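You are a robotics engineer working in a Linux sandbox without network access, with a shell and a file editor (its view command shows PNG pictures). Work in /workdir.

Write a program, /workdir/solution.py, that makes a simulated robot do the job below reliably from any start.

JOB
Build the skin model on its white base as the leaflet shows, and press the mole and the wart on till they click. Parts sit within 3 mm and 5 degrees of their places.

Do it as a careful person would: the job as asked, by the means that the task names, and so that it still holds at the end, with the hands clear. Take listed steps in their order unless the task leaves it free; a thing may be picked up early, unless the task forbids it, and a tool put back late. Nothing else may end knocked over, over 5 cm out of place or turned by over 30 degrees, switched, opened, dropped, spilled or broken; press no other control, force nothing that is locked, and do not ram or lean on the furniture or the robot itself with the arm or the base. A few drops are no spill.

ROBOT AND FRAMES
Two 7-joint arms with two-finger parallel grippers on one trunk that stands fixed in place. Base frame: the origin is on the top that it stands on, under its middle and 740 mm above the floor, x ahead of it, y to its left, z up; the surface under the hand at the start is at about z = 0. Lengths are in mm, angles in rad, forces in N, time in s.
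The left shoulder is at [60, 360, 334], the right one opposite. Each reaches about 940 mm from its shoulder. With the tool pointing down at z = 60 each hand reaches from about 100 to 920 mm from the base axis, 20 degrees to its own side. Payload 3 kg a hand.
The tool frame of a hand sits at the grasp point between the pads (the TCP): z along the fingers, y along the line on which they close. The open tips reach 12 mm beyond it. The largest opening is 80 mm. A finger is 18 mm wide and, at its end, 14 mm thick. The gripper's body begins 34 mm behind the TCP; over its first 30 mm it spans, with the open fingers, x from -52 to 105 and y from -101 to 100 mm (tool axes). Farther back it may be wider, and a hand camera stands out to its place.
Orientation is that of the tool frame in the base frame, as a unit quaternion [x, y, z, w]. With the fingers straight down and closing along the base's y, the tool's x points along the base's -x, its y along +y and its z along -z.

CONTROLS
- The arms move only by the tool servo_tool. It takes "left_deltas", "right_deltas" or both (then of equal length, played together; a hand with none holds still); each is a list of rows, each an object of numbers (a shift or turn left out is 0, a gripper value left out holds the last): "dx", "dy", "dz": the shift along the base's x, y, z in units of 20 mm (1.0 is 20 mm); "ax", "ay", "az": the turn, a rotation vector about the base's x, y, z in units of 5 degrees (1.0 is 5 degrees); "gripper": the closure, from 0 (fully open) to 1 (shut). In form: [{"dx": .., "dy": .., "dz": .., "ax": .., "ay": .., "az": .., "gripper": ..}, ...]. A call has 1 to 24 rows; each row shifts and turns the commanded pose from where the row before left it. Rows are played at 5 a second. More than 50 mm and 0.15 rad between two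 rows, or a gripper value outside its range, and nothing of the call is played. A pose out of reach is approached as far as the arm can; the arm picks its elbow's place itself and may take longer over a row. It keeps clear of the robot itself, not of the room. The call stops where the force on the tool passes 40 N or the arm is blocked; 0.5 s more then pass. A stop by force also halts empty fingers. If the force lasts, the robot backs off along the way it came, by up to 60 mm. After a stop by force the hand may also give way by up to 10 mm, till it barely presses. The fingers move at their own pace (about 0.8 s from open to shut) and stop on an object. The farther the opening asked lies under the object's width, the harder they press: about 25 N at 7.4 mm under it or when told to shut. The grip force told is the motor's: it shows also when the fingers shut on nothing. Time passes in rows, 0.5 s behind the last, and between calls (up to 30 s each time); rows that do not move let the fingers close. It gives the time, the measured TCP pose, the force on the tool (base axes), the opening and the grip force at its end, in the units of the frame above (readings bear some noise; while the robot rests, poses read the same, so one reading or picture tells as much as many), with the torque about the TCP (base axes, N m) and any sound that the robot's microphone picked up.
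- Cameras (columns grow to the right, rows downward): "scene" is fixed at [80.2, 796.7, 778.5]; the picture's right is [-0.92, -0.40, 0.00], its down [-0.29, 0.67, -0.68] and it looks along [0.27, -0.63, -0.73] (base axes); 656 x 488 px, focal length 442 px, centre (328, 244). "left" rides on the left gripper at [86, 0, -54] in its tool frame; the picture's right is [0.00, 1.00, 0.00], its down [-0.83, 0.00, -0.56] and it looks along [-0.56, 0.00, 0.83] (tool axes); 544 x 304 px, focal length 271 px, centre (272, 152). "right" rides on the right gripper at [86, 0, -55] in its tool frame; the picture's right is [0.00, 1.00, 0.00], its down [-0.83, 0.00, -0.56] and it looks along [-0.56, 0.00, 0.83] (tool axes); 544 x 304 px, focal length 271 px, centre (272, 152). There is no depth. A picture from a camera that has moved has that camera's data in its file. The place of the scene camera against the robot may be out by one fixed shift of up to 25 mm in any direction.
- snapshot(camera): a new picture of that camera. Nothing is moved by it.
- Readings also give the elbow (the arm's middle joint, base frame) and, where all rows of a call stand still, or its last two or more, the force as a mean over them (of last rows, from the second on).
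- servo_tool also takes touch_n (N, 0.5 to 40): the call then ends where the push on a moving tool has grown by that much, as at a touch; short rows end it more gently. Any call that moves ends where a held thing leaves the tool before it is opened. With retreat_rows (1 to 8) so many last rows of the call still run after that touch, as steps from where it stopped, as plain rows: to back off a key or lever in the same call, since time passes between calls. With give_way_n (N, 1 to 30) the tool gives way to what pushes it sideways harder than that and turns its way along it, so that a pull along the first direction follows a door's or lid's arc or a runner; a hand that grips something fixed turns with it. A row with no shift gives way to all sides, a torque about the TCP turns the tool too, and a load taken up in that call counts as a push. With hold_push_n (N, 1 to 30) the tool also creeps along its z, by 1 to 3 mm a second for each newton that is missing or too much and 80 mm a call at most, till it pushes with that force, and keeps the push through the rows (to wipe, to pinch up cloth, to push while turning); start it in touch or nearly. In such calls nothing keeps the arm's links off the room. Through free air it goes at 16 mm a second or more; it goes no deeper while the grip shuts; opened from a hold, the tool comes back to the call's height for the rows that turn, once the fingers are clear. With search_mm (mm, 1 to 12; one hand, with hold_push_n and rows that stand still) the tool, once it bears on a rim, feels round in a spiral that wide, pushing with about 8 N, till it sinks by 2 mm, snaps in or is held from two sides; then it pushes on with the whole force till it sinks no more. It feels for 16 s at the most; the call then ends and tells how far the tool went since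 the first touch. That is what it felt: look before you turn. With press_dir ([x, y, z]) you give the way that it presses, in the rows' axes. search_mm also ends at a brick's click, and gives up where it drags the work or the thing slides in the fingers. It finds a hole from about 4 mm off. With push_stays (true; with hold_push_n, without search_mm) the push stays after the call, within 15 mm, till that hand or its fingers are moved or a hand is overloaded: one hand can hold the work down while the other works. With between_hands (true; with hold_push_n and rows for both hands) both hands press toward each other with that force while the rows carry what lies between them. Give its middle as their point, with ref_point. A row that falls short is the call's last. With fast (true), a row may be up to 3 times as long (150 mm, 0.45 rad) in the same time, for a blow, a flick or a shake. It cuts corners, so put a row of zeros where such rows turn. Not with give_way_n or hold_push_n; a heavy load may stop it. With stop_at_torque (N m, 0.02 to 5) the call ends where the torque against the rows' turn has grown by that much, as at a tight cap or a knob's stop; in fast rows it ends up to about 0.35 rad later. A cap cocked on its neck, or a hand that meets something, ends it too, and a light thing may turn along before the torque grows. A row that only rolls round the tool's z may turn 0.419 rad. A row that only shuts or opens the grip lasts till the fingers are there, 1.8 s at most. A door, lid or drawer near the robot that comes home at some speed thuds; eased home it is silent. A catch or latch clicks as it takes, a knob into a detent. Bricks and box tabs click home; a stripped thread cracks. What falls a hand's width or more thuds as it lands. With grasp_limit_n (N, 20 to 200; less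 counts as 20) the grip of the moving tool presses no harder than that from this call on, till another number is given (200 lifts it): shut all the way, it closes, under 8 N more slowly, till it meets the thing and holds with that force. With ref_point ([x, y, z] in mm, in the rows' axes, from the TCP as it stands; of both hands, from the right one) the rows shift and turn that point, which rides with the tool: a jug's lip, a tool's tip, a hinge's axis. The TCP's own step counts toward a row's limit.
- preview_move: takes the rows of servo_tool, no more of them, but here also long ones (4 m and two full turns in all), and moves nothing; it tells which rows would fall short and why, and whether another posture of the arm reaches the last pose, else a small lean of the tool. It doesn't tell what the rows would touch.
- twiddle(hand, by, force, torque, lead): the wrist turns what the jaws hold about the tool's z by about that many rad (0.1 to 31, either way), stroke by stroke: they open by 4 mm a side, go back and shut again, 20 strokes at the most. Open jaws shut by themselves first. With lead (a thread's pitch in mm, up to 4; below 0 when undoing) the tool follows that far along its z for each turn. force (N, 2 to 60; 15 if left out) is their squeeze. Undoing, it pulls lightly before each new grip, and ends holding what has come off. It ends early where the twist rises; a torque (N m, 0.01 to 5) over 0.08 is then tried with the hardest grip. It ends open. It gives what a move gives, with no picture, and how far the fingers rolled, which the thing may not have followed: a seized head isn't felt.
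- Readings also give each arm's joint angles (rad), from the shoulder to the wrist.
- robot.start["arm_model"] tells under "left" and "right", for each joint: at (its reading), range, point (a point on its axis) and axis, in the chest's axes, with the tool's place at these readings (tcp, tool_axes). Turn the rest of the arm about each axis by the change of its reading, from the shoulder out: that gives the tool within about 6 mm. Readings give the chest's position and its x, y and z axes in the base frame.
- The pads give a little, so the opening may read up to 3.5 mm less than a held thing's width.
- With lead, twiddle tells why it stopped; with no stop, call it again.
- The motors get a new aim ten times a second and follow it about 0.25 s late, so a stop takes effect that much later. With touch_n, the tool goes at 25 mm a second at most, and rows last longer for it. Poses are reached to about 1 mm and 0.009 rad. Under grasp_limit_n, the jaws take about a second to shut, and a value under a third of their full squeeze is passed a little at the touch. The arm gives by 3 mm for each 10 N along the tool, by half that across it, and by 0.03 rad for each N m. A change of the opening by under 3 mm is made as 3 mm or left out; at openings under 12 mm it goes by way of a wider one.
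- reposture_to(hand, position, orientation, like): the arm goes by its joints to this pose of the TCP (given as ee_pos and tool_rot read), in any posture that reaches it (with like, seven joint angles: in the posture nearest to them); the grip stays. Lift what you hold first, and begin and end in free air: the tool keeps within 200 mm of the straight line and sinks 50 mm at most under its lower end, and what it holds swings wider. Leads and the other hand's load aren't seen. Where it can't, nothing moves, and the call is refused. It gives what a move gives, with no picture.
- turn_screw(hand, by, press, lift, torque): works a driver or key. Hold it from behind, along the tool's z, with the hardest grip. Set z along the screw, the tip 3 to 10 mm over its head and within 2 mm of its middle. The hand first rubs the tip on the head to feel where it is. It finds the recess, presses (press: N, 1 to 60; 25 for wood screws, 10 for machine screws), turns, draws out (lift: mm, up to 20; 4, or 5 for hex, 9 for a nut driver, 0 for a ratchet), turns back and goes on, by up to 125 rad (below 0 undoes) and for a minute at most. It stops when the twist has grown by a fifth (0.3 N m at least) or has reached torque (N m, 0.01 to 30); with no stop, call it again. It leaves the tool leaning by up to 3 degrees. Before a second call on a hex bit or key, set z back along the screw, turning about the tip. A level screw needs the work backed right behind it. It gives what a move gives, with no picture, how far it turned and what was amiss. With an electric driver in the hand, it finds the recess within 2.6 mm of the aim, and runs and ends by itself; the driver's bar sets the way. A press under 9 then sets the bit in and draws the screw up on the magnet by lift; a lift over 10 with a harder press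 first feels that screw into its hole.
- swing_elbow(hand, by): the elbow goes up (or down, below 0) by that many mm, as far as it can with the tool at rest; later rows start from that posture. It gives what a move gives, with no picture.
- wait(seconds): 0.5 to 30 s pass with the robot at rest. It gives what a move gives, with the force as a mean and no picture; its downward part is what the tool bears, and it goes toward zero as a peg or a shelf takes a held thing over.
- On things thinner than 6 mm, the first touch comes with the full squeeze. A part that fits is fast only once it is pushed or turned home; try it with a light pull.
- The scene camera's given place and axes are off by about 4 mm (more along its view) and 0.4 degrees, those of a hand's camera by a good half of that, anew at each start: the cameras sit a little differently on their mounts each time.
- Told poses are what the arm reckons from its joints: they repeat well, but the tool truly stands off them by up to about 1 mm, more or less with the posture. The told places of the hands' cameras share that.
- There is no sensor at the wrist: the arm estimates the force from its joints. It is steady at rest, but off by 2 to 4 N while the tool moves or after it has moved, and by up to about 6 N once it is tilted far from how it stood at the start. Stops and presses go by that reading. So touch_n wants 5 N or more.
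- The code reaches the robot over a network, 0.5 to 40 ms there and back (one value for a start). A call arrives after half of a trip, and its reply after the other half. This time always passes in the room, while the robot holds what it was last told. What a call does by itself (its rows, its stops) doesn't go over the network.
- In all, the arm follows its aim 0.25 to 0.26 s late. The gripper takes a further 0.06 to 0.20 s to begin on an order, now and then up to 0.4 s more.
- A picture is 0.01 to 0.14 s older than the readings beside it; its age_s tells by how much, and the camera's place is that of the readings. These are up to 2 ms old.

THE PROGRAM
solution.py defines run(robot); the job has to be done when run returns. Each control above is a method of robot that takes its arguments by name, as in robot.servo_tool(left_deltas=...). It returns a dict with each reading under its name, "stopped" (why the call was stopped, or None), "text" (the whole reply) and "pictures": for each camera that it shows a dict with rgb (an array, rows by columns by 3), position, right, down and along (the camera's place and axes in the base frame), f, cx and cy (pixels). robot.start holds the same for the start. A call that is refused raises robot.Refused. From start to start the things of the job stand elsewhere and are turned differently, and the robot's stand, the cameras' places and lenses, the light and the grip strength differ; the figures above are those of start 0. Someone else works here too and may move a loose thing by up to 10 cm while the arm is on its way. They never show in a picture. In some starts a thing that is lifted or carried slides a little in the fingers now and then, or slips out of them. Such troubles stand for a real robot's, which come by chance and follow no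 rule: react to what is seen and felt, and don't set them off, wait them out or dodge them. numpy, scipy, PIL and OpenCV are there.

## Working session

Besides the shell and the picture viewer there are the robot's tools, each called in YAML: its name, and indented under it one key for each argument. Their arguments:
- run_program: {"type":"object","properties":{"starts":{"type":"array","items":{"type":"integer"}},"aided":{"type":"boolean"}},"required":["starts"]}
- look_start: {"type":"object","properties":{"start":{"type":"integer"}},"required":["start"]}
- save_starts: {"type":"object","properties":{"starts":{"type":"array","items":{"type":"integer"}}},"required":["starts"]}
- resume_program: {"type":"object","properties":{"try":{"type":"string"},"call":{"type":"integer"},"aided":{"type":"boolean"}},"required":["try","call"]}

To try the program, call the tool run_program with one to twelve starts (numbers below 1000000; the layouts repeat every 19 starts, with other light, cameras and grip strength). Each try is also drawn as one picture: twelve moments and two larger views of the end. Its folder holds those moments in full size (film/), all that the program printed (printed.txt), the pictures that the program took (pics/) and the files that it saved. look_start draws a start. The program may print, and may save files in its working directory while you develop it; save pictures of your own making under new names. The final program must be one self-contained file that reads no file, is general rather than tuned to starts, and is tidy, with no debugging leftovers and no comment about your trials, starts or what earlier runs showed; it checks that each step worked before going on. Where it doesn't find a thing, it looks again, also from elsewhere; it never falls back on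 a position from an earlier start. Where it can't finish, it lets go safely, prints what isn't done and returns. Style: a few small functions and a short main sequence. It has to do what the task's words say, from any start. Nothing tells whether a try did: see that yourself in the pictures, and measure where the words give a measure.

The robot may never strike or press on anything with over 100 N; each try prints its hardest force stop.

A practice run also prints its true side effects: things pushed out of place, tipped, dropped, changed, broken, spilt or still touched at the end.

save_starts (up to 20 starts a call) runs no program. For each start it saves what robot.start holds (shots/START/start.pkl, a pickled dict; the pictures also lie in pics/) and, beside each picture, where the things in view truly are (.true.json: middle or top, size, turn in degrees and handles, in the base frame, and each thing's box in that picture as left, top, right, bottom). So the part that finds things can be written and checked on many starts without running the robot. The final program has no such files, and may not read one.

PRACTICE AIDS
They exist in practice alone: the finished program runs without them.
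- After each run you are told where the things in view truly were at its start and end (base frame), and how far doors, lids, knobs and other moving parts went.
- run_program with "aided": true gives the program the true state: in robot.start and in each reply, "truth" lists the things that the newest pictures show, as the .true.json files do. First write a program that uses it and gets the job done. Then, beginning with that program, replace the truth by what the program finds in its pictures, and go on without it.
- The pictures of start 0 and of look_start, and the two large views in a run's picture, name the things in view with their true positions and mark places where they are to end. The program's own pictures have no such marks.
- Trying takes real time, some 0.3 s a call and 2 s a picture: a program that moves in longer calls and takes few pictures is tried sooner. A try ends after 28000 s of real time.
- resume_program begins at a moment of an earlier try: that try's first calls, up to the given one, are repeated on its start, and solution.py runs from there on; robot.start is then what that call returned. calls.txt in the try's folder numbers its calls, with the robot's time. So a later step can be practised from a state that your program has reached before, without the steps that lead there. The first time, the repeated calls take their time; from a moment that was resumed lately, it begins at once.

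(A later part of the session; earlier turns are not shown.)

```bash
mkdir -p /workdir/dev; cd /workdir; cat > dev/lib0.py <<'EOF'
import numpy as np, cv2, pickle
from scipy.spatial.transform import Rotation as Rot
DOWN = np.array([[-1.,0,0],[0,1,0],[0,0,-1]])
def rz(a): return Rot.from_euler('z',a,degrees=True).as_matrix()
def ry(a): return Rot.from_euler('y',a,degrees=True).as_matrix()
def rx(a): return Rot.from_euler('x',a,degrees=True).as_matrix()
CAM=np.array([86.,0,-54])
class Bot:
    def __init__(s,robot):
        s.r=robot; s.last=dict(robot.start); s.log=[]
    def take(s,res):
        s.last.update(res); return res
    def pose(s,h):
        return np.array(s.last[h+'_ee_pos'],float), Rot.from_quat(s.last[h+'_tool_rot']).as_matrix()
    def rows(s,h,p,R,step=45,astep=0.13):
        p0,R0=s.pose(h)
        d=np.array(p,float)-p0; w=Rot.from_matrix(R@R0.T).as_rotvec()
        n=max(1,int(np.ceil(max(np.linalg.norm(d)/step,np.linalg.norm(w)/astep))))
        d=d/n/20; w=np.degrees(w)/n/5
        return [dict(dx=d[0],dy=d[1],dz=d[2],ax=w[0],ay=w[1],az=w[2]) for _ in range(n)]
    def go(s,h,p,R,grip=None,step=45,**kw):
        rows=s.rows(h,p,R,step)
        if grip is not None: rows[0]['gripper']=grip
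        while rows:
            res=s.take(s.r.servo_tool(**{h+'_deltas':rows[:24]},**kw)); rows=rows[24:]
            if res['stopped']: print('STOP',res['stopped']); break
        p1,R1=s.pose(h)
        print(h,'go',np.round(p,1),'err',np.round(p1-p,1),np.round(np.degrees(Rot.from_matrix(R1@R.T).as_rotvec()),2),'t',res['t'],list(res.get('pictures',{})))
        return res
    def snap(s,h,tag=''):
        res=s.take(s.r.snapshot(camera=h)); pic=res['pictures'][h]
        s.log.append(dict(tag=tag,hand=h,pic=pic,pose=s.pose(h) if h!='scene' else None,truth=res.get('truth')))
        return pic
    def save(s,name='log.pkl'):
        pickle.dump(s.log,open(name,'wb'))
    def lookat(s,h,target,yaw,pitch,dist):
        """camera looks at target, heading yaw, pitch = view angle from the vertical"""
        R=rz(yaw)@ry(-(pitch-34.2))@DOWN
        along=R@np.array([-0.562,0,0.827])
        p=np.array(target)-along*dist-R@CAM
        return s.go(h,p,R)
EOF
cat > dev/e1.py <<'EOF'
def run(robot):
    b=Bot(robot)
    print(robot.start.get('truth'))
    b.go('right',[363,-520,330],DOWN)
    res=b.go('left',[420,100,320],DOWN)
    print(res['text'])
    c=np.array([673,16,0.]); yaw=3
    u=rz(yaw)@np.array([0,1,0.]); f=rz(yaw)@np.array([1,0,0.])
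    up=f*np.cos(np.radians(63))+np.array([0,0,np.sin(np.radians(63))])
    bot=c-f*96
    b.lookat('left',bot+up*150,yaw,60,300); b.snap('left','all')
    print(b.last['text'])
    for hh in (225,135):
        for uu in (150,50,-50,-150):
            b.lookat('left',bot+up*hh+u*(uu if hh==225 else -uu),yaw,60,150); b.snap('left','leaf')
    for uu in (100,-100):
        b.lookat('left',bot+up*50+u*uu,yaw,45,160); b.snap('left','leaf')
    b.save()
EOF
cat dev/lib0.py dev/e1.py > solution.py
```

```text
(no output)
```

run_program:
  starts: [5]
  aided: true

```text
start 5: the program ran to its end; ended at 19 s after 24 calls; force stops 0; side effects: none; picture: runs/003_start5/film.png
truly, at the start (base frame, mm): fat layer middle [230.0, 211.0, 15.0], turned 24.0 degrees; dermis layer middle [528.0, -319.0, 22.0], turned 95.0 degrees; outer skin layer middle [455.0, 134.0, 7.0], turned 148.0 degrees; hair follicle middle [442.0, -163.0, 17.0], turned 11.0 degrees; hair follicle middle [408.0, 323.0, 17.0], turned -15.0 degrees; sweat gland middle [448.0, -86.0, 17.0], turned 134.0 degrees; model artery middle [439.0, -355.0, 20.0], turned -100.0 degrees; model vein middle [431.0, -399.0, 20.0], turned -100.0 degrees; model hair middle [427.0, -452.0, 56.0], turned -40.0 degrees; model hair middle [420.0, -496.0, 56.0], turned -40.0 degrees; model mole middle [497.0, 248.0, 8.0], turned 70.0 degrees; model wart middle [385.0, -269.0, 8.0], turned -34.0 degrees; leaflet middle [673.0, 16.0, 133.0], turned -87.0 degrees; model parts rest middle [427.0, -420.0, 16.0], turned -100.0 degrees; skin model base middle [276.0, -50.0, 58.0], turned -90.0 degrees
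truly, at the end (base frame, mm): fat layer middle [230.0, 211.0, 15.0], turned 24.0 degrees; dermis layer middle [528.0, -319.0, 22.0], turned 95.0 degrees; outer skin layer middle [455.0, 134.0, 7.0], turned 148.0 degrees; hair follicle middle [442.0, -163.0, 17.0], turned 11.0 degrees; hair follicle middle [408.0, 323.0, 17.0], turned -15.0 degrees; sweat gland middle [448.0, -86.0, 17.0], turned 134.0 degrees; model artery middle [439.0, -355.0, 20.0], turned -100.0 degrees; model vein middle [431.0, -399.0, 20.0], turned -100.0 degrees; model hair middle [427.0, -452.0, 56.0], turned -40.0 degrees; model hair middle [420.0, -496.0, 56.0], turned -40.0 degrees; model mole middle [497.0, 248.0, 8.0], turned 70.0 degrees; model wart middle [385.0, -269.0, 8.0], turned -34.0 degrees; leaflet middle [673.0, 16.0, 133.0], turned -87.0 degrees; skin model base middle [276.0, -50.0, 58.0], turned -90.0 degrees; model parts rest middle [427.0, -420.0, 16.0], turned -100.0 degrees
lt': 2, 'foot_top_z': [8.0, 105.0]}, {'name': 'model mole', 'centre': [497.0, 248.0, 8.0], 'size': [22.0, 22.0, 16.0], 'yaw': 70.0, 'tilt': 0, 'foot_top_z': [0.0, 16.0]}, {'name': 'model wart', 'centre': [385.0, -269.0, 8.0], 'size': [22.0, 22.0, 16.0], 'yaw': -34.0, 'tilt': 0, 'foot_top_z': [0.0, 16.0]}, {'name': 'leaflet', 'centre': [673.0, 16.0, 133.0], 'size': [420.0, 193.0, 265.0], 'yaw': -87.0, 'tilt': 0, 'foot_top_z': [0.0, 265.0]}, {'name': 'model parts rest', 'centre': [427.0, -420.0, 16.0], 'size': [170.0, 60.0, 32.0], 'yaw': -100.0, 'tilt': 0, 'foot_top_z': [0.0, 32.0]}, {'name': 'skin model base', 'centre': [276.0, -50.0, 58.0], 'size': [210.0, 100.0, 115.0], 'yaw': -90.0, 'tilt': 0, 'foot_top_z': [0.0, 115.0]}]
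right go [ 363 -520  330] err [-0.4  0.7  0.7] [ 0.23  0.   -0.11] t 1.2 []
left go [420 100 320] err [-0.1  0.6 -0.6] [-0.11 -0.11  0.  ] t 3.1 []
t: 3.1
left_ee_pos: [419.9, 100.6, 319.4]
left_tool_rot: [0.0, 1.0, -0.001, 0.001]
left_force: [1.3, 0.9, -0.3]
left_torque: [0.01, 0.04, 0.12]
left_finger_gap: 79.9
left_gripper_force: 0.2
left_joint angles: [0.55, -0.298, 0.072, 2.428, 0.024, 1.009, 0.604]
left_elbow: [45.1, 363.0, 660.1]
right_ee_pos: [362.7, -519.6, 329.9]
right_tool_rot: [0.0, 1.0, 0.002, -0.001]
right_force: [-1.0, -0.1, 0.9]
right_torque: [0.09, 0.03, 0.1]
right_finger_gap: 79.9
right_gripper_force: 0.1
right_joint angles: [-0.002, -0.717, -0.443, 2.674, -0.311, 1.155, -0.215]
right_elbow: [-91.9, -395.0, 621.1]
left joints allow a turn about the tool's z of: [5.061, -1.571]
chest position: [-0.1, -0.0, 334.1]
chest axes: [[1.0, 0.0002, 0.0], [-0.0002, 1.0, 0.0], [0.0, 0.0, 1.0]]
left go [486.5   6.2 272.5] err [0.5 0.4 1.3] [-0.14  0.14  0.14] t 5.2 []
taken
left go [642.4 164.6 264.3] err [-0.9 -1.5 -0.8] [ 0.28 -0.1  -0.11] t 7.5 []
left go [647.6  64.7 264.3] err [0.8 0.9 0.4] [ 0.06 -0.1  -0.16] t 9.5 []
left go [652.8 -35.1 264.3] err [0.4 0.  0.4] [0.11 0.15 0.08] t 10.7 []
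left go [ 658.1 -135.   264.3] err [-0.7 -0.1  0.1] [0.11 0.26 0.08] t 11.9 []
left go [ 617.3 -137.1  184.1] err [0.4 0.  0.1] [-0.42 -0.7  -0.04] t 12.9 []
left go [612.  -37.3 184.1] err [-0.4  0.9 -0.2] [-0.2   0.14 -0.11] t 14.1 []
left go [606.8  62.6 184.1] err [ 0.3 -0.2  0.1] [0.36 0.38 0.02] t 15.4 []
left go [601.6 162.5 184.1] err [-0.2  0.  -0.1] [-0.19 -0.11 -0.1 ] t 16.6 []
left go [576.1 111.1 120.7] err [ 0.4 -0.9  0.3] [0.52 0.13 0.04] t 17.8 []
left go [586.5 -88.7 120.7] err [ 0.1  0.4 -0.1] [-0.08  0.12  0.22] t 19.4 []
```

```bash
cd /workdir; ls -R runs/003_start5 | head -80; cat runs/003_start5/calls.txt | cut -c1-200 | head -8; python3 -c "
from PIL import Image
import glob
fs=sorted(glob.glob('runs/003_start5/pics/*left.png'))
print(fs)
fs=fs[-11:]
ims=[Image.open(f).rotate(180) for f in fs]
ims[0].resize((1632,912),Image.LANCZOS).save('v/leaf_all.png')
for k,g in enumerate([ims[1:5],ims[5:9][::-1],ims[9:11]]):
    W=Image.new('RGB',(1800,1400 if k<2 else 700))
    for i,im in enumerate(g):
        W.paste(im.crop((122,50,422,283)).resize((900,700),Image.LANCZOS),((i%2)*900,(i//2)*700))
    W.save(f'v/leaf{k}.png')
"
```

```text
runs/003_start5:
calls.txt
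film
film.png
log.pkl
pics
printed.txt
solution.py

runs/003_start5/film:
00_0s.png
01_0s.png
02_5s.png
03_5s.png
04_5s.png
05_11s.png
06_11s.png
07_17s.png
08_17s.png
09_17s.png
10_19s.png
11_19s.png

runs/003_start5/pics:
000_left.json
000_left.png
000_right.json
000_right.png
000_scene.json
000_scene.png
005_left.json
005_left.png
007_left.json
007_left.png
009_left.json
009_left.png
012_left.json
012_left.png
014_left.json
014_left.png
016_left.json
016_left.png
018_left.json
018_left.png
020_left.json
020_left.png
023_left.json
023_left.png
025_left.json
025_left.png
027_left.json
027_left.png
1 1.2 s servo_tool
2 3.1 s servo_tool
3 5.2 s servo_tool
4 5.2 s snapshot
5 7.5 s servo_tool
6 7.6 s snapshot
7 9.5 s servo_tool
8 9.5 s snapshot
['runs/003_start5/pics/000_left.png', 'runs/003_start5/pics/005_left.png', 'runs/003_start5/pics/007_left.png', 'runs/003_start5/pics/009_left.png', 'runs/003_start5/pics/012_left.png', 'runs/003_start5/pics/014_left.png', 'runs/003_start5/pics/016_left.png', 'runs/003_start5/pics/018_left.png', 'runs/003_start5/pics/020_left.png', 'runs/003_start5/pics/023_left.png', 'runs/003_start5/pics/025_left.png', 'runs/003_start5/pics/027_left.png']
```

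View /workdir/v/leaf_all.png

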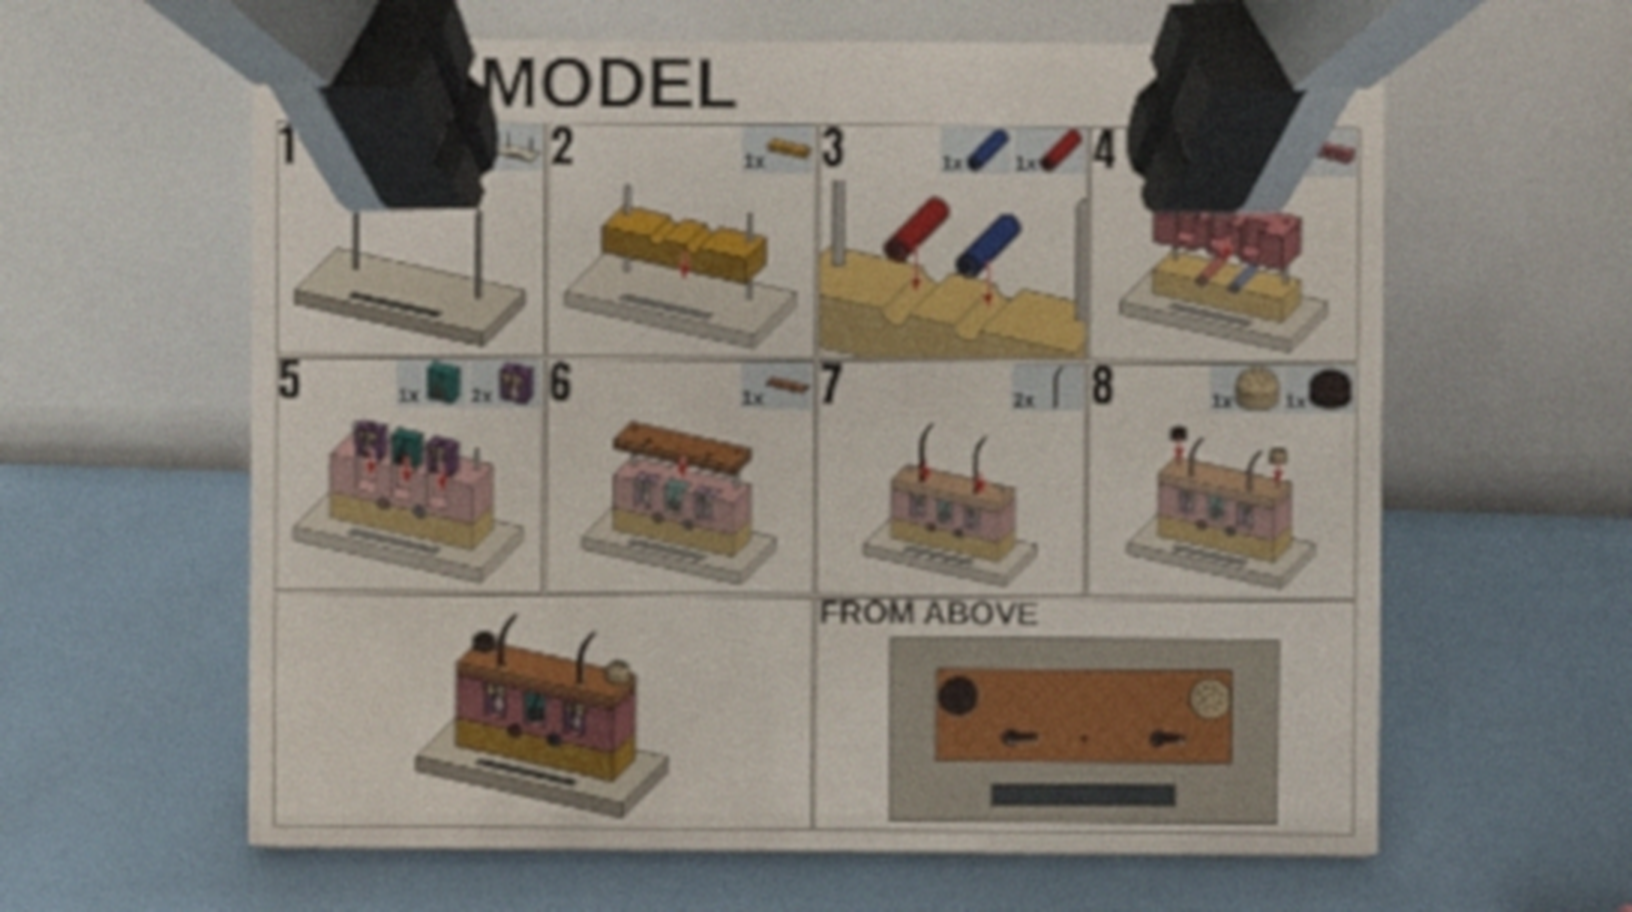

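View /workdir/v/leaf0.png

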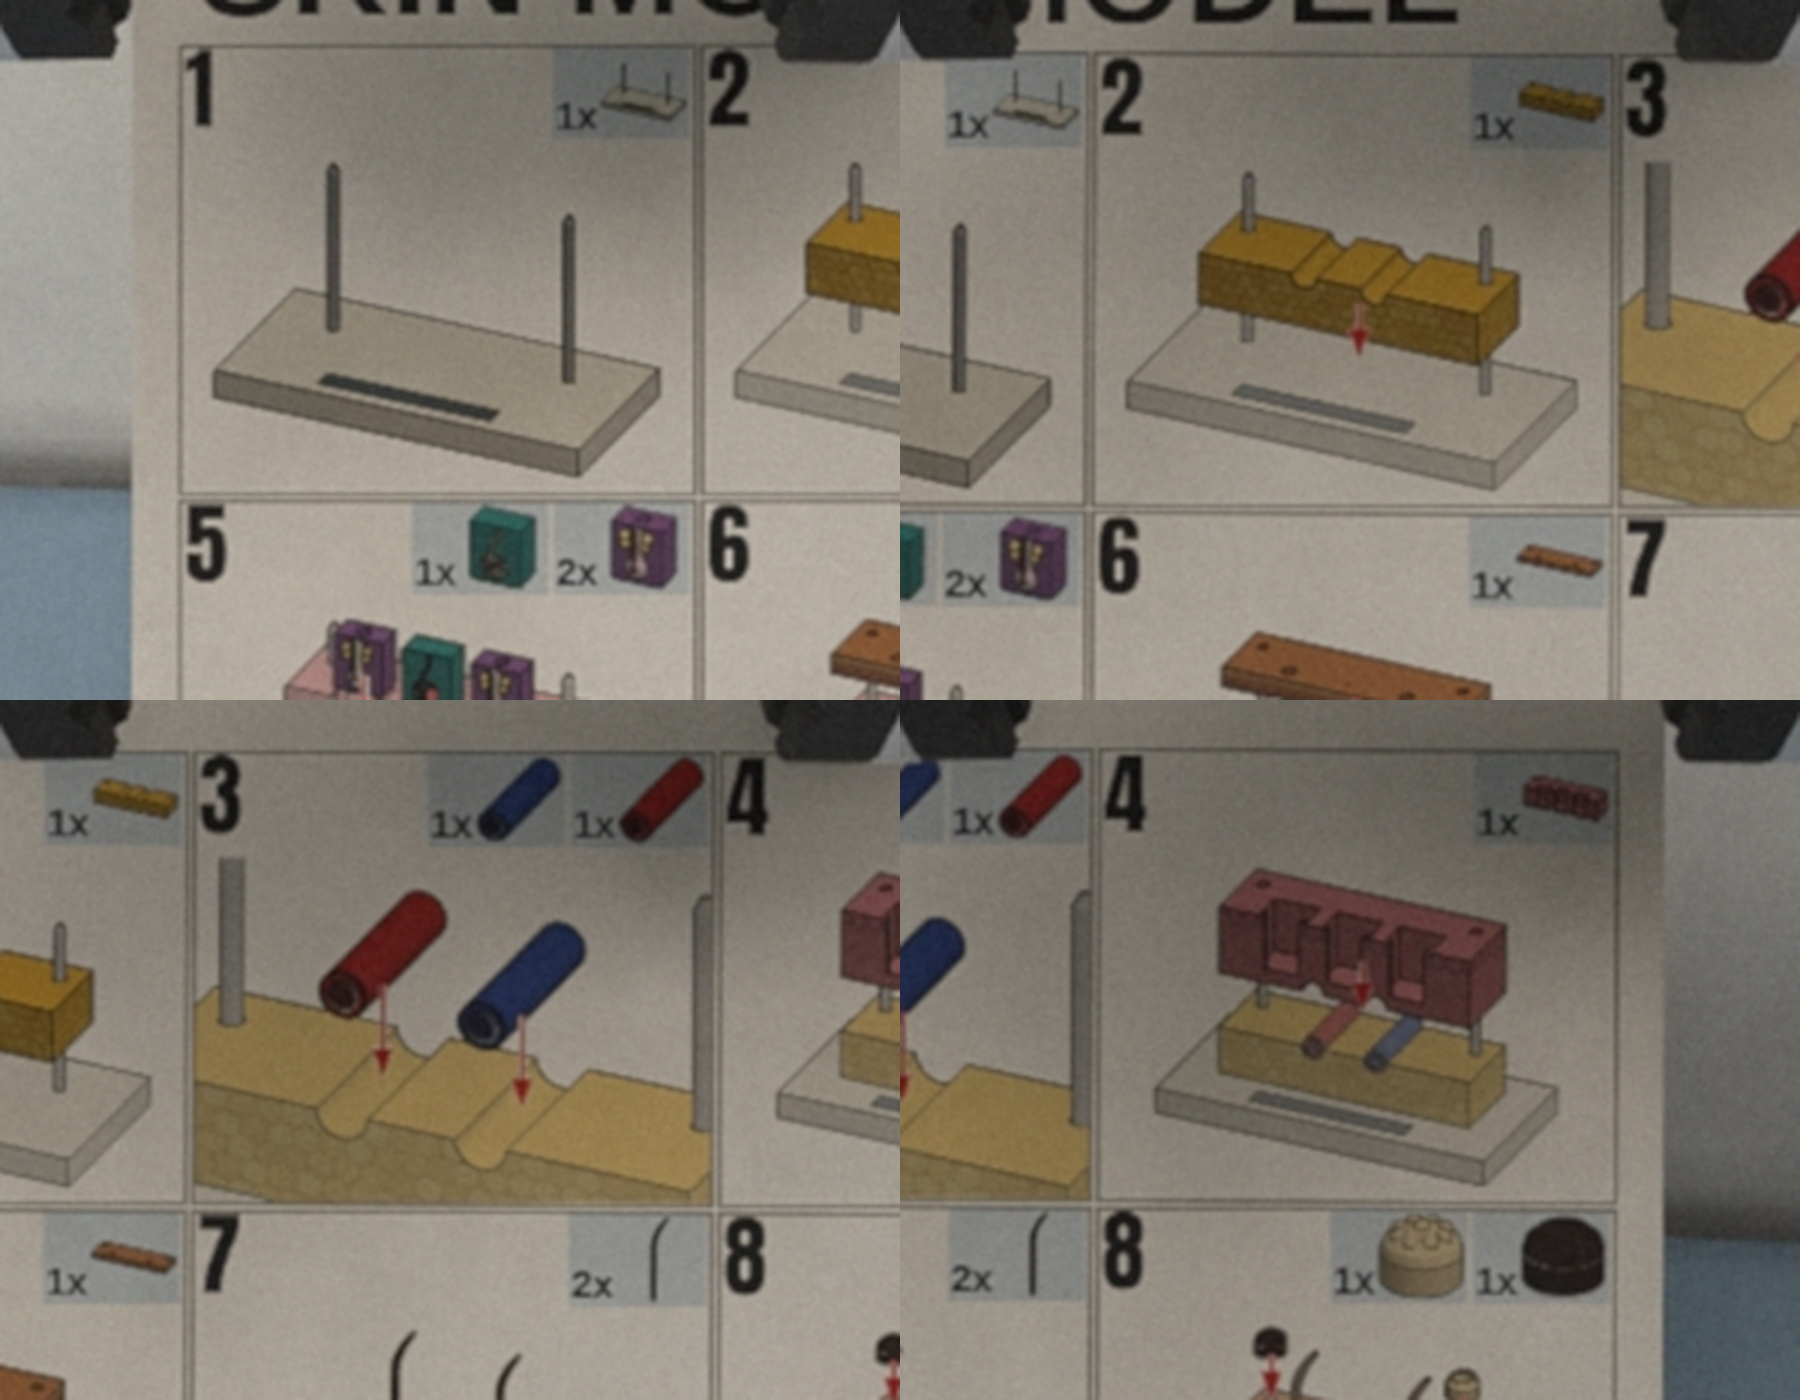

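View /workdir/v/leaf1.png

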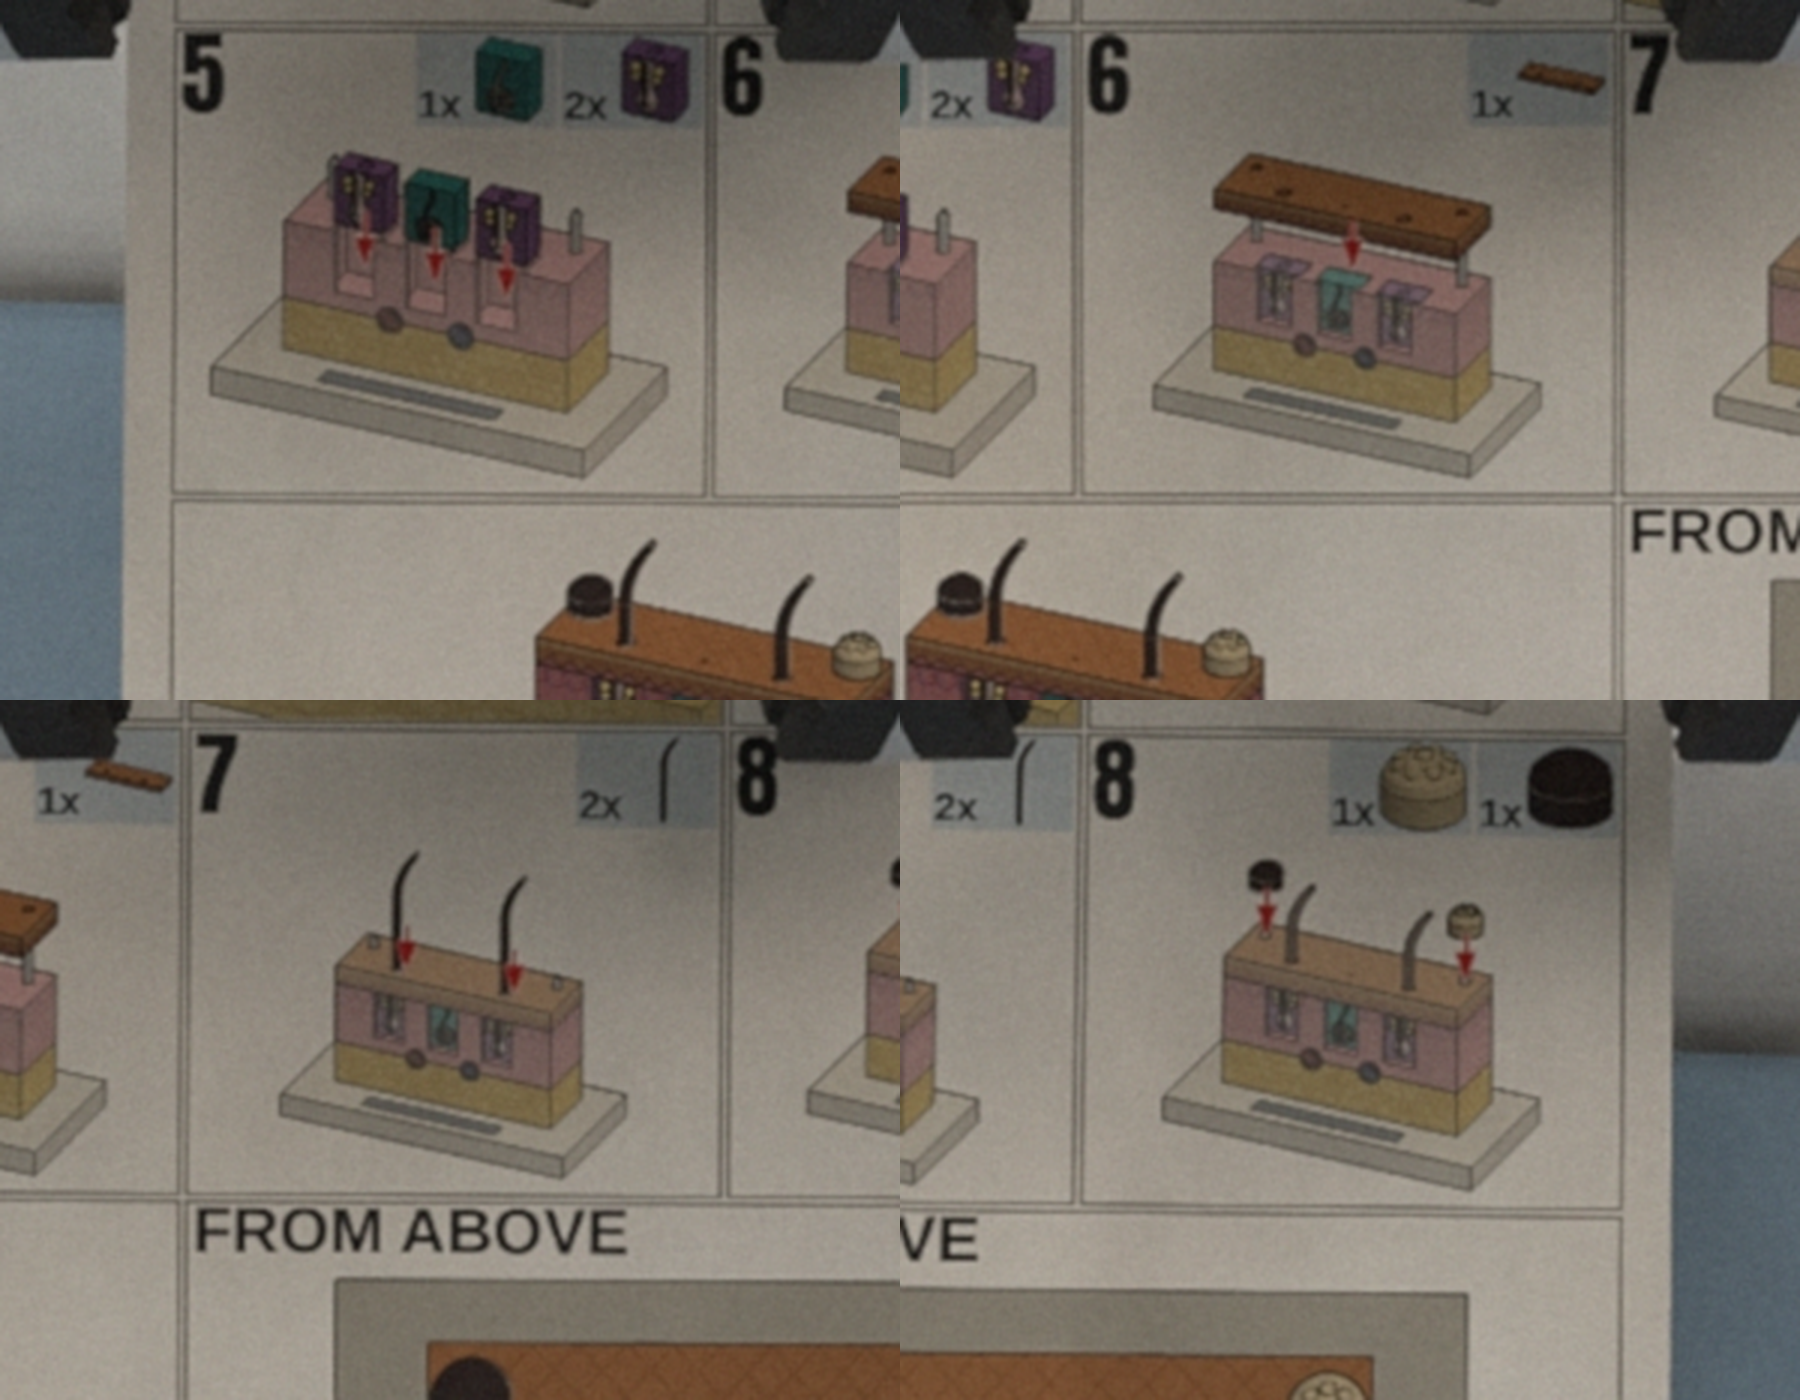

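View /workdir/v/leaf2.png

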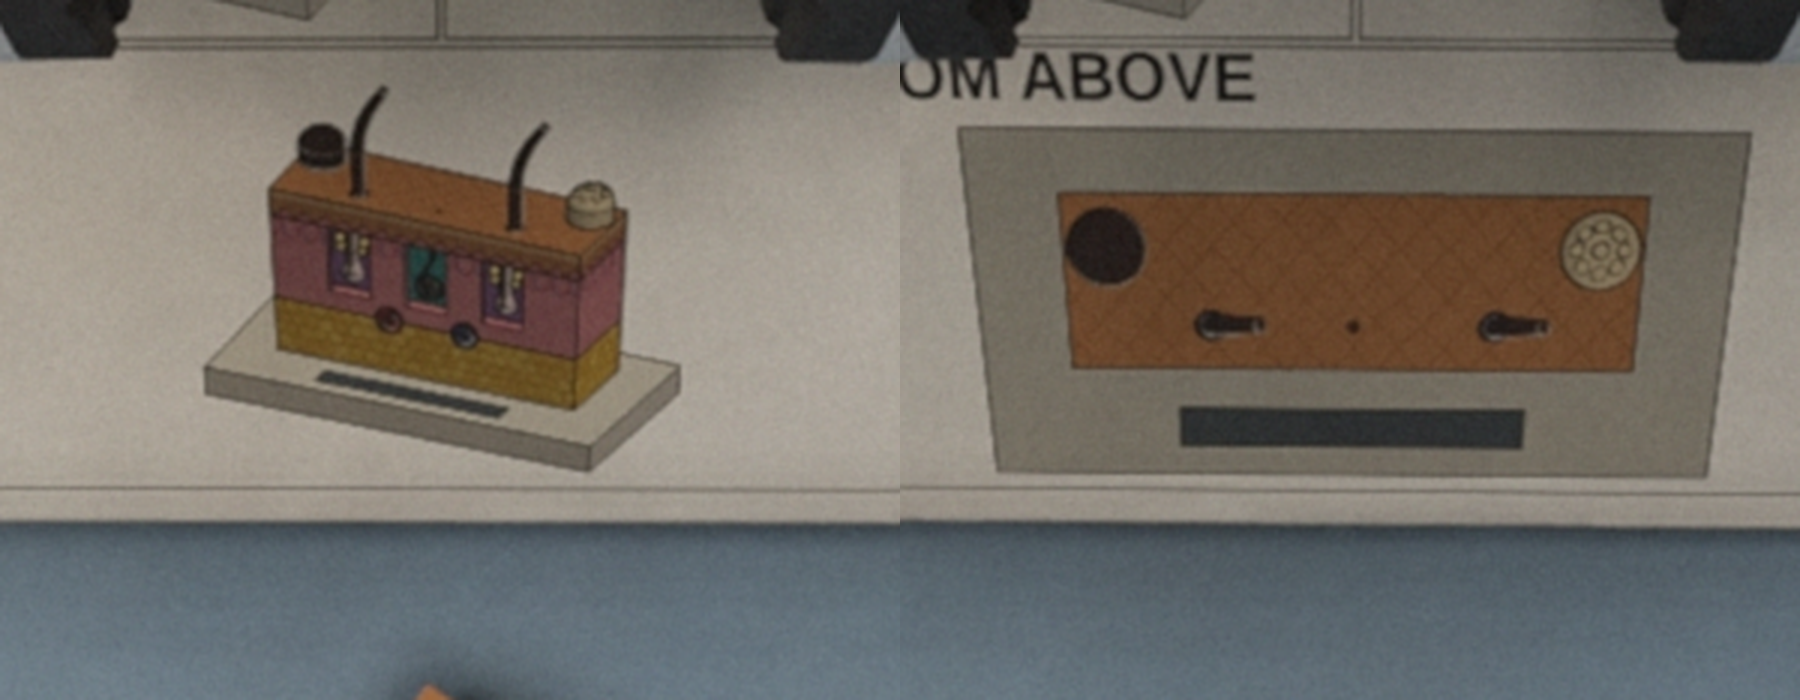

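```bash
cd /workdir; cat > dev/e2.py <<'EOF'
def run(robot):
    b=Bot(robot)
    b.go('right',[363,-520,330],DOWN)
    res=b.go('left',[400,100,320],DOWN)
    def views(h,tag,c,vs):
        for yaw,pitch,dist in vs:
            b.lookat(h,c,yaw,pitch,dist); b.snap(h,tag)
        p,R=b.pose(h); b.go(h,[p[0],p[1],260],DOWN)
    views('left','base',[276,-50,40],[(0,10,260),(0,45,230),(-60,45,230)])
    views('left','post',[286,18,105],[(0,34,130),(-50,60,130)])
    views('left','fat',[230,211,25],[(-66,10,170),(-66,45,170),(0,40,170)])
    views('left','skin',[455,134,14],[(58,10,170),(-32,34,170)])
    views('left','fol',[408,323,25],[(-15,15,130),(-105,45,125),(75,45,125),(-60,45,125)])
    views('left','mole',[497,248,10],[(0,34,115),(0,55,125)])
    views('left','gland',[448,-86,25],[(44,45,125),(-45,30,125),(-130,45,125)])
    b.go('left',[400,300,320],DOWN)
    views('right','dermis',[528,-319,35],[(5,10,180),(-140,40,180),(50,40,180)])
    views('right','rest',[427,-420,40],[(-10,15,230),(-10,50,200),(80,50,220)])
    views('right','vessel',[435,-377,20],[(-10,34,130),(-100,45,170)])
    views('right','hair',[423,-474,60],[(-10,65,170),(50,65,170),(-40,25,190)])
    views('right','wart',[385,-269,10],[(0,34,115),(30,55,125)])
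    b.save()
EOF
cat dev/lib0.py dev/e2.py > solution.py
cat > dev/mont.py <<'EOF'
import sys,pickle
from PIL import Image,ImageDraw
def mont(ims,out,cols=3,scale=1.0,labels=None):
    w,h=[int(x*scale) for x in ims[0].size]
    W=Image.new('RGB',(w*cols,h*((len(ims)+cols-1)//cols)))
    for i,im in enumerate(ims):
        im=im.resize((w,h),Image.LANCZOS)
        if labels: ImageDraw.Draw(im).text((3,3),str(labels[i]),fill=(255,255,0))
        W.paste(im,((i%cols)*w,(i//cols)*h))
    W.save(out)
EOF
```

```text
(no output)
```

run_program:
  starts: [5]
  aided: true

```text
start 5: the program ran to its end; ended at 120 s after 80 calls; force stops 1, the hardest at 48 N; side effects: none; picture: runs/004_start5/film.png
truly, at the start (base frame, mm): fat layer middle [230.0, 211.0, 15.0], turned 24.0 degrees; dermis layer middle [528.0, -319.0, 22.0], turned 95.0 degrees; outer skin layer middle [455.0, 134.0, 7.0], turned 148.0 degrees; hair follicle middle [442.0, -163.0, 17.0], turned 11.0 degrees; hair follicle middle [408.0, 323.0, 17.0], turned -15.0 degrees; sweat gland middle [448.0, -86.0, 17.0], turned 134.0 degrees; model artery middle [439.0, -355.0, 20.0], turned -100.0 degrees; model vein middle [431.0, -399.0, 20.0], turned -100.0 degrees; model hair middle [427.0, -452.0, 56.0], turned -40.0 degrees; model hair middle [420.0, -496.0, 56.0], turned -40.0 degrees; model mole middle [497.0, 248.0, 8.0], turned 70.0 degrees; model wart middle [385.0, -269.0, 8.0], turned -34.0 degrees; leaflet middle [673.0, 16.0, 133.0], turned -87.0 degrees; model parts rest middle [427.0, -420.0, 16.0], turned -100.0 degrees; skin model base middle [276.0, -50.0, 58.0], turned -90.0 degrees
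truly, at the end (base frame, mm): fat layer middle [230.0, 211.0, 15.0], turned 24.0 degrees; dermis layer middle [528.0, -319.0, 22.0], turned 95.0 degrees; outer skin layer middle [455.0, 134.0, 7.0], turned 148.0 degrees; hair follicle middle [442.0, -163.0, 17.0], turned 11.0 degrees; hair follicle middle [408.0, 323.0, 17.0], turned -15.0 degrees; sweat gland middle [448.0, -86.0, 17.0], turned 134.0 degrees; model artery middle [438.0, -353.0, 20.0], turned -101.0 degrees; model vein middle [430.0, -397.0, 20.0], turned -101.0 degrees; model hair middle [426.0, -451.0, 56.0], turned -46.0 degrees; model hair middle [419.0, -493.0, 56.0], turned -40.0 degrees; model mole middle [497.0, 248.0, 8.0], turned 70.0 degrees; model wart middle [385.0, -269.0, 8.0], turned -34.0 degrees; model parts rest middle [426.0, -418.0, 16.0], turned -101.0 degrees; skin model base middle [276.0, -50.0, 58.0], turned -90.0 degrees; leaflet middle [673.0, 16.0, 133.0], turned -87.0 degrees
[409.6 329.   76.5] err [ 0.9 -0.3  0.1] [-0.03 -0.22  0.12] t 43.1 []
left go [411.1 317.6  76.5] err [-0.6 -0.  -0.3] [ 0.06  0.02 -0.39] t 47.5 []
left go [410.5 317.6 260. ] err [ 0.2  0.2 -0.1] [0.   0.23 0.34] t 49.9 []
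left go [518.5 248.   51. ] err [-0.1  0.5 -0.3] [0.   0.14 0.11] t 51.8 []
left go [494.2 248.   61.7] err [0.4 0.2 0.7] [ 0.42 -0.29 -0.39] t 53.0 []
left go [494.6 248.2 260. ] err [-0.2 -0.6 -0.2] [0.   0.11 0.34] t 54.8 []
left go [452.5 -81.7  76.5] err [ 0.5 -0.  -0.1] [ 0.04 -0.45 -0.12] t 57.9 []
left go [461.7 -99.7  73.1] err [-0.1  0.3 -1.1] [0.39 0.35 0.03] t 61.8 []
left go [444.  -90.8  76.5] err [-0.9 -0.9  0.5] [-0.27  0.22 -0.06] t 64.8 []
left go [443.1 -91.7 260. ] err [0.2 0.2 1. ] [-0.11 -0.11  0.23] t 69.0 []
left go [400 300 320] err [-0.5  0.2 -0.6] [-0.23  0.   -0.11] t 71.5 []
right go [ 553.  -316.8  127.7] err [-0.7 -1.6  0.8] [-0.11 -0.06 -0.05] t 74.4 []
right go [ 546.9 -303.1  127.8] err [ 0.   0.8 -0. ] [-0.01 -0.19  0.03] t 79.8 []
right go [ 512.1 -337.9  127.8] err [30.5 31.8 -0.5] [  0.17  -0.33 149.12] t 81.2 []
right go [ 542.6 -306.1  260. ] err [ 0.1  0.9 -0.6] [ 0.11  0.   -0.23] t 87.0 []
right go [ 430.9 -420.7  182.9] err [-0.7 -0.2  0.4] [0.31 0.19 0.06] t 88.3 []
right go [ 372.1 -410.3  140. ] err [ 0.7 -0.5 -0.2] [-0.02 -0.36 -0.08] t 90.0 []
right go [ 414.7 -490.   152.9] err [-0.2 -0.5  0.3] [-0.15 -0.25  0.05] t 93.1 []
right go [ 414.5 -490.5  260. ] err [0.  0.6 0.1] [-0.23  0.23 -0.23] t 95.9 []
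STOP stopped in row 5 (right hand): the force on the tool passed its limit at 48 N (the readings are from after the stop); the commanded pose is now the measured one
right go [ 447.9 -379.3   73.5] err [ -4.  -22.9  39. ] [-1.98 -0.14  1.4 ] t 97.9 []
right go [ 439.4 -351.8  103.3] err [-0.3 -0.   0.3] [-0.03 -0.79 -0.04] t 101.0 []
right go [ 439.1 -351.8  260. ] err [ 0.5 -0.1  1.4] [0.23 0.11 0.57] t 104.4 []
right go [ 371.3 -464.9  129.5] err [-0.7 -0.  -0.6] [ 0.32 -0.09 -0.27] t 106.0 []
right go [ 389.2 -514.2  129.5] err [-0.1  0.   0.4] [-0.39 -0.37  0.06] t 108.4 []
right go [ 419.9 -471.4  165.1] err [ 0.6  0.9 -0. ] [-0.27 -0.18 -0.35] t 111.8 []
right go [ 420.5 -470.5  260. ] err [-0.2 -0.4 -0.1] [0.23 0.34 0.23] t 113.5 []
right go [ 406.5 -269.    51. ] err [-0.1 -0.4 -0.2] [-0.23  0.14 -0.11] t 116.2 []
right go [ 382.6 -270.4   61.7] err [ 0.   0.4 -0.1] [ 0.03 -0.2   0.29] t 118.6 []
right go [ 382.6 -270.   260. ] err [-0.3 -0.9  0.4] [ 0.   -0.11 -0.34] t 120.3 []
```

```bash
cd /workdir; head -30 runs/004_start5/printed.txt; python3 -c "
import sys; sys.path.insert(0,'dev')
from mont import *
L=pickle.load(open('runs/004_start5/log.pkl','rb'))
ims=[Image.fromarray(l['pic']['rgb']).rotate(180) for l in L]
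lab=[f'{i} {l[\"tag\"]}' for i,l in enumerate(L)]
for k in range(0,len(L),6): mont(ims[k:k+6],f'v/p{k//6}.png',2,1.8,lab[k:k+6])
print(len(L))
"
```

```text
right go [ 363 -520  330] err [-0.6  0.1  0.5] [0.23 0.   0.  ] t 1.1 []
left go [400 100 320] err [ 0.6 -0.6  0.6] [0. 0. 0.] t 3.9 []
left go [287.2 -50.  211.5] err [ 0.6  1.1 -0.1] [0.02 0.04 0.11] t 6.2 []
left go [208.  -50.  165.7] err [-0.8  0.   0.5] [-0.24  0.02  0.09] t 7.9 []
left go [242.    8.9 165.7] err [ 0.  -0.7 -0.2] [-0.17 -0.11 -0.19] t 10.3 []
left go [242.    8.2 260. ] err [-0.5 -0.5 -0.5] [ 0.46  0.   -0.23] t 13.5 []
left go [299.1  18.  158.5] err [-0.1  0.6 -0.6] [0.   0.14 0.  ] t 14.6 []
left go [278.5  26.9 158.8] err [-0.  -0.6  0.3] [-0.19  0.15  0.18] t 16.9 []
left go [278.5  26.3 260. ] err [ 0.3 -0.1 -0.1] [ 0.   -0.11  0.  ] t 19.5 []
left go [240.9 186.5 107.9] err [-0.8  0.2  0.1] [ 0.03  0.2  -0.34] t 22.1 []
left go [219.6 234.4 108.3] err [ 12.5 -28.2  -0.5] [18.15  8.3  -0.12] t 26.2 []
left go [211.8 211.  110.2] err [19.7 -5.1 -1.6] [  7.93  12.35 -59.16] t 27.3 []
left go [231.5 205.9 260. ] err [ 1.000e-01 -6.000e-01 -1.472e+02] [  4.67   7.18 -57.71] t 28.1 []
left go [469.2 156.7  96.9] err [-196.6   39.9   12.7] [  0.7  -15.93 -94.91] t 29.3 []
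left go [447.2 138.9 100.6] err [-174.5   58.     8.7] [ 4.21  9.1  -5.94] t 30.1 []
left go [272.7 196.9 260. ] err [-0.3 -0.1  0.1] [-0.23 -0.11  0.  ] t 31.9 []
left go [436.8 315.3  71.3] err [ 0.2  0.2 -0.3] [-0.13  0.33 -0.47] t 33.8 []
left go [406.4 317.   76.5] err [-1.   0.1 -0.3] [-0.28 -0.27  0.5 ] t 37.0 []
left go [409.6 329.   76.5] err [ 0.9 -0.3  0.1] [-0.03 -0.22  0.12] t 43.1 []
left go [411.1 317.6  76.5] err [-0.6 -0.  -0.3] [ 0.06  0.02 -0.39] t 47.5 []
left go [410.5 317.6 260. ] err [ 0.2  0.2 -0.1] [0.   0.23 0.34] t 49.9 []
left go [518.5 248.   51. ] err [-0.1  0.5 -0.3] [0.   0.14 0.11] t 51.8 []
left go [494.2 248.   61.7] err [0.4 0.2 0.7] [ 0.42 -0.29 -0.39] t 53.0 []
left go [494.6 248.2 260. ] err [-0.2 -0.6 -0.2] [0.   0.11 0.34] t 54.8 []
left go [452.5 -81.7  76.5] err [ 0.5 -0.  -0.1] [ 0.04 -0.45 -0.12] t 57.9 []
left go [461.7 -99.7  73.1] err [-0.1  0.3 -1.1] [0.39 0.35 0.03] t 61.8 []
left go [444.  -90.8  76.5] err [-0.9 -0.9  0.5] [-0.27  0.22 -0.06] t 64.8 []
left go [443.1 -91.7 260. ] err [0.2 0.2 1. ] [-0.11 -0.11  0.23] t 69.0 []
left go [400 300 320] err [-0.5  0.2 -0.6] [-0.23  0.   -0.11] t 71.5 []
right go [ 553.  -316.8  127.7] err [-0.7 -1.6  0.8] [-0.11 -0.06 -0.05] t 74.4 []
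32
```

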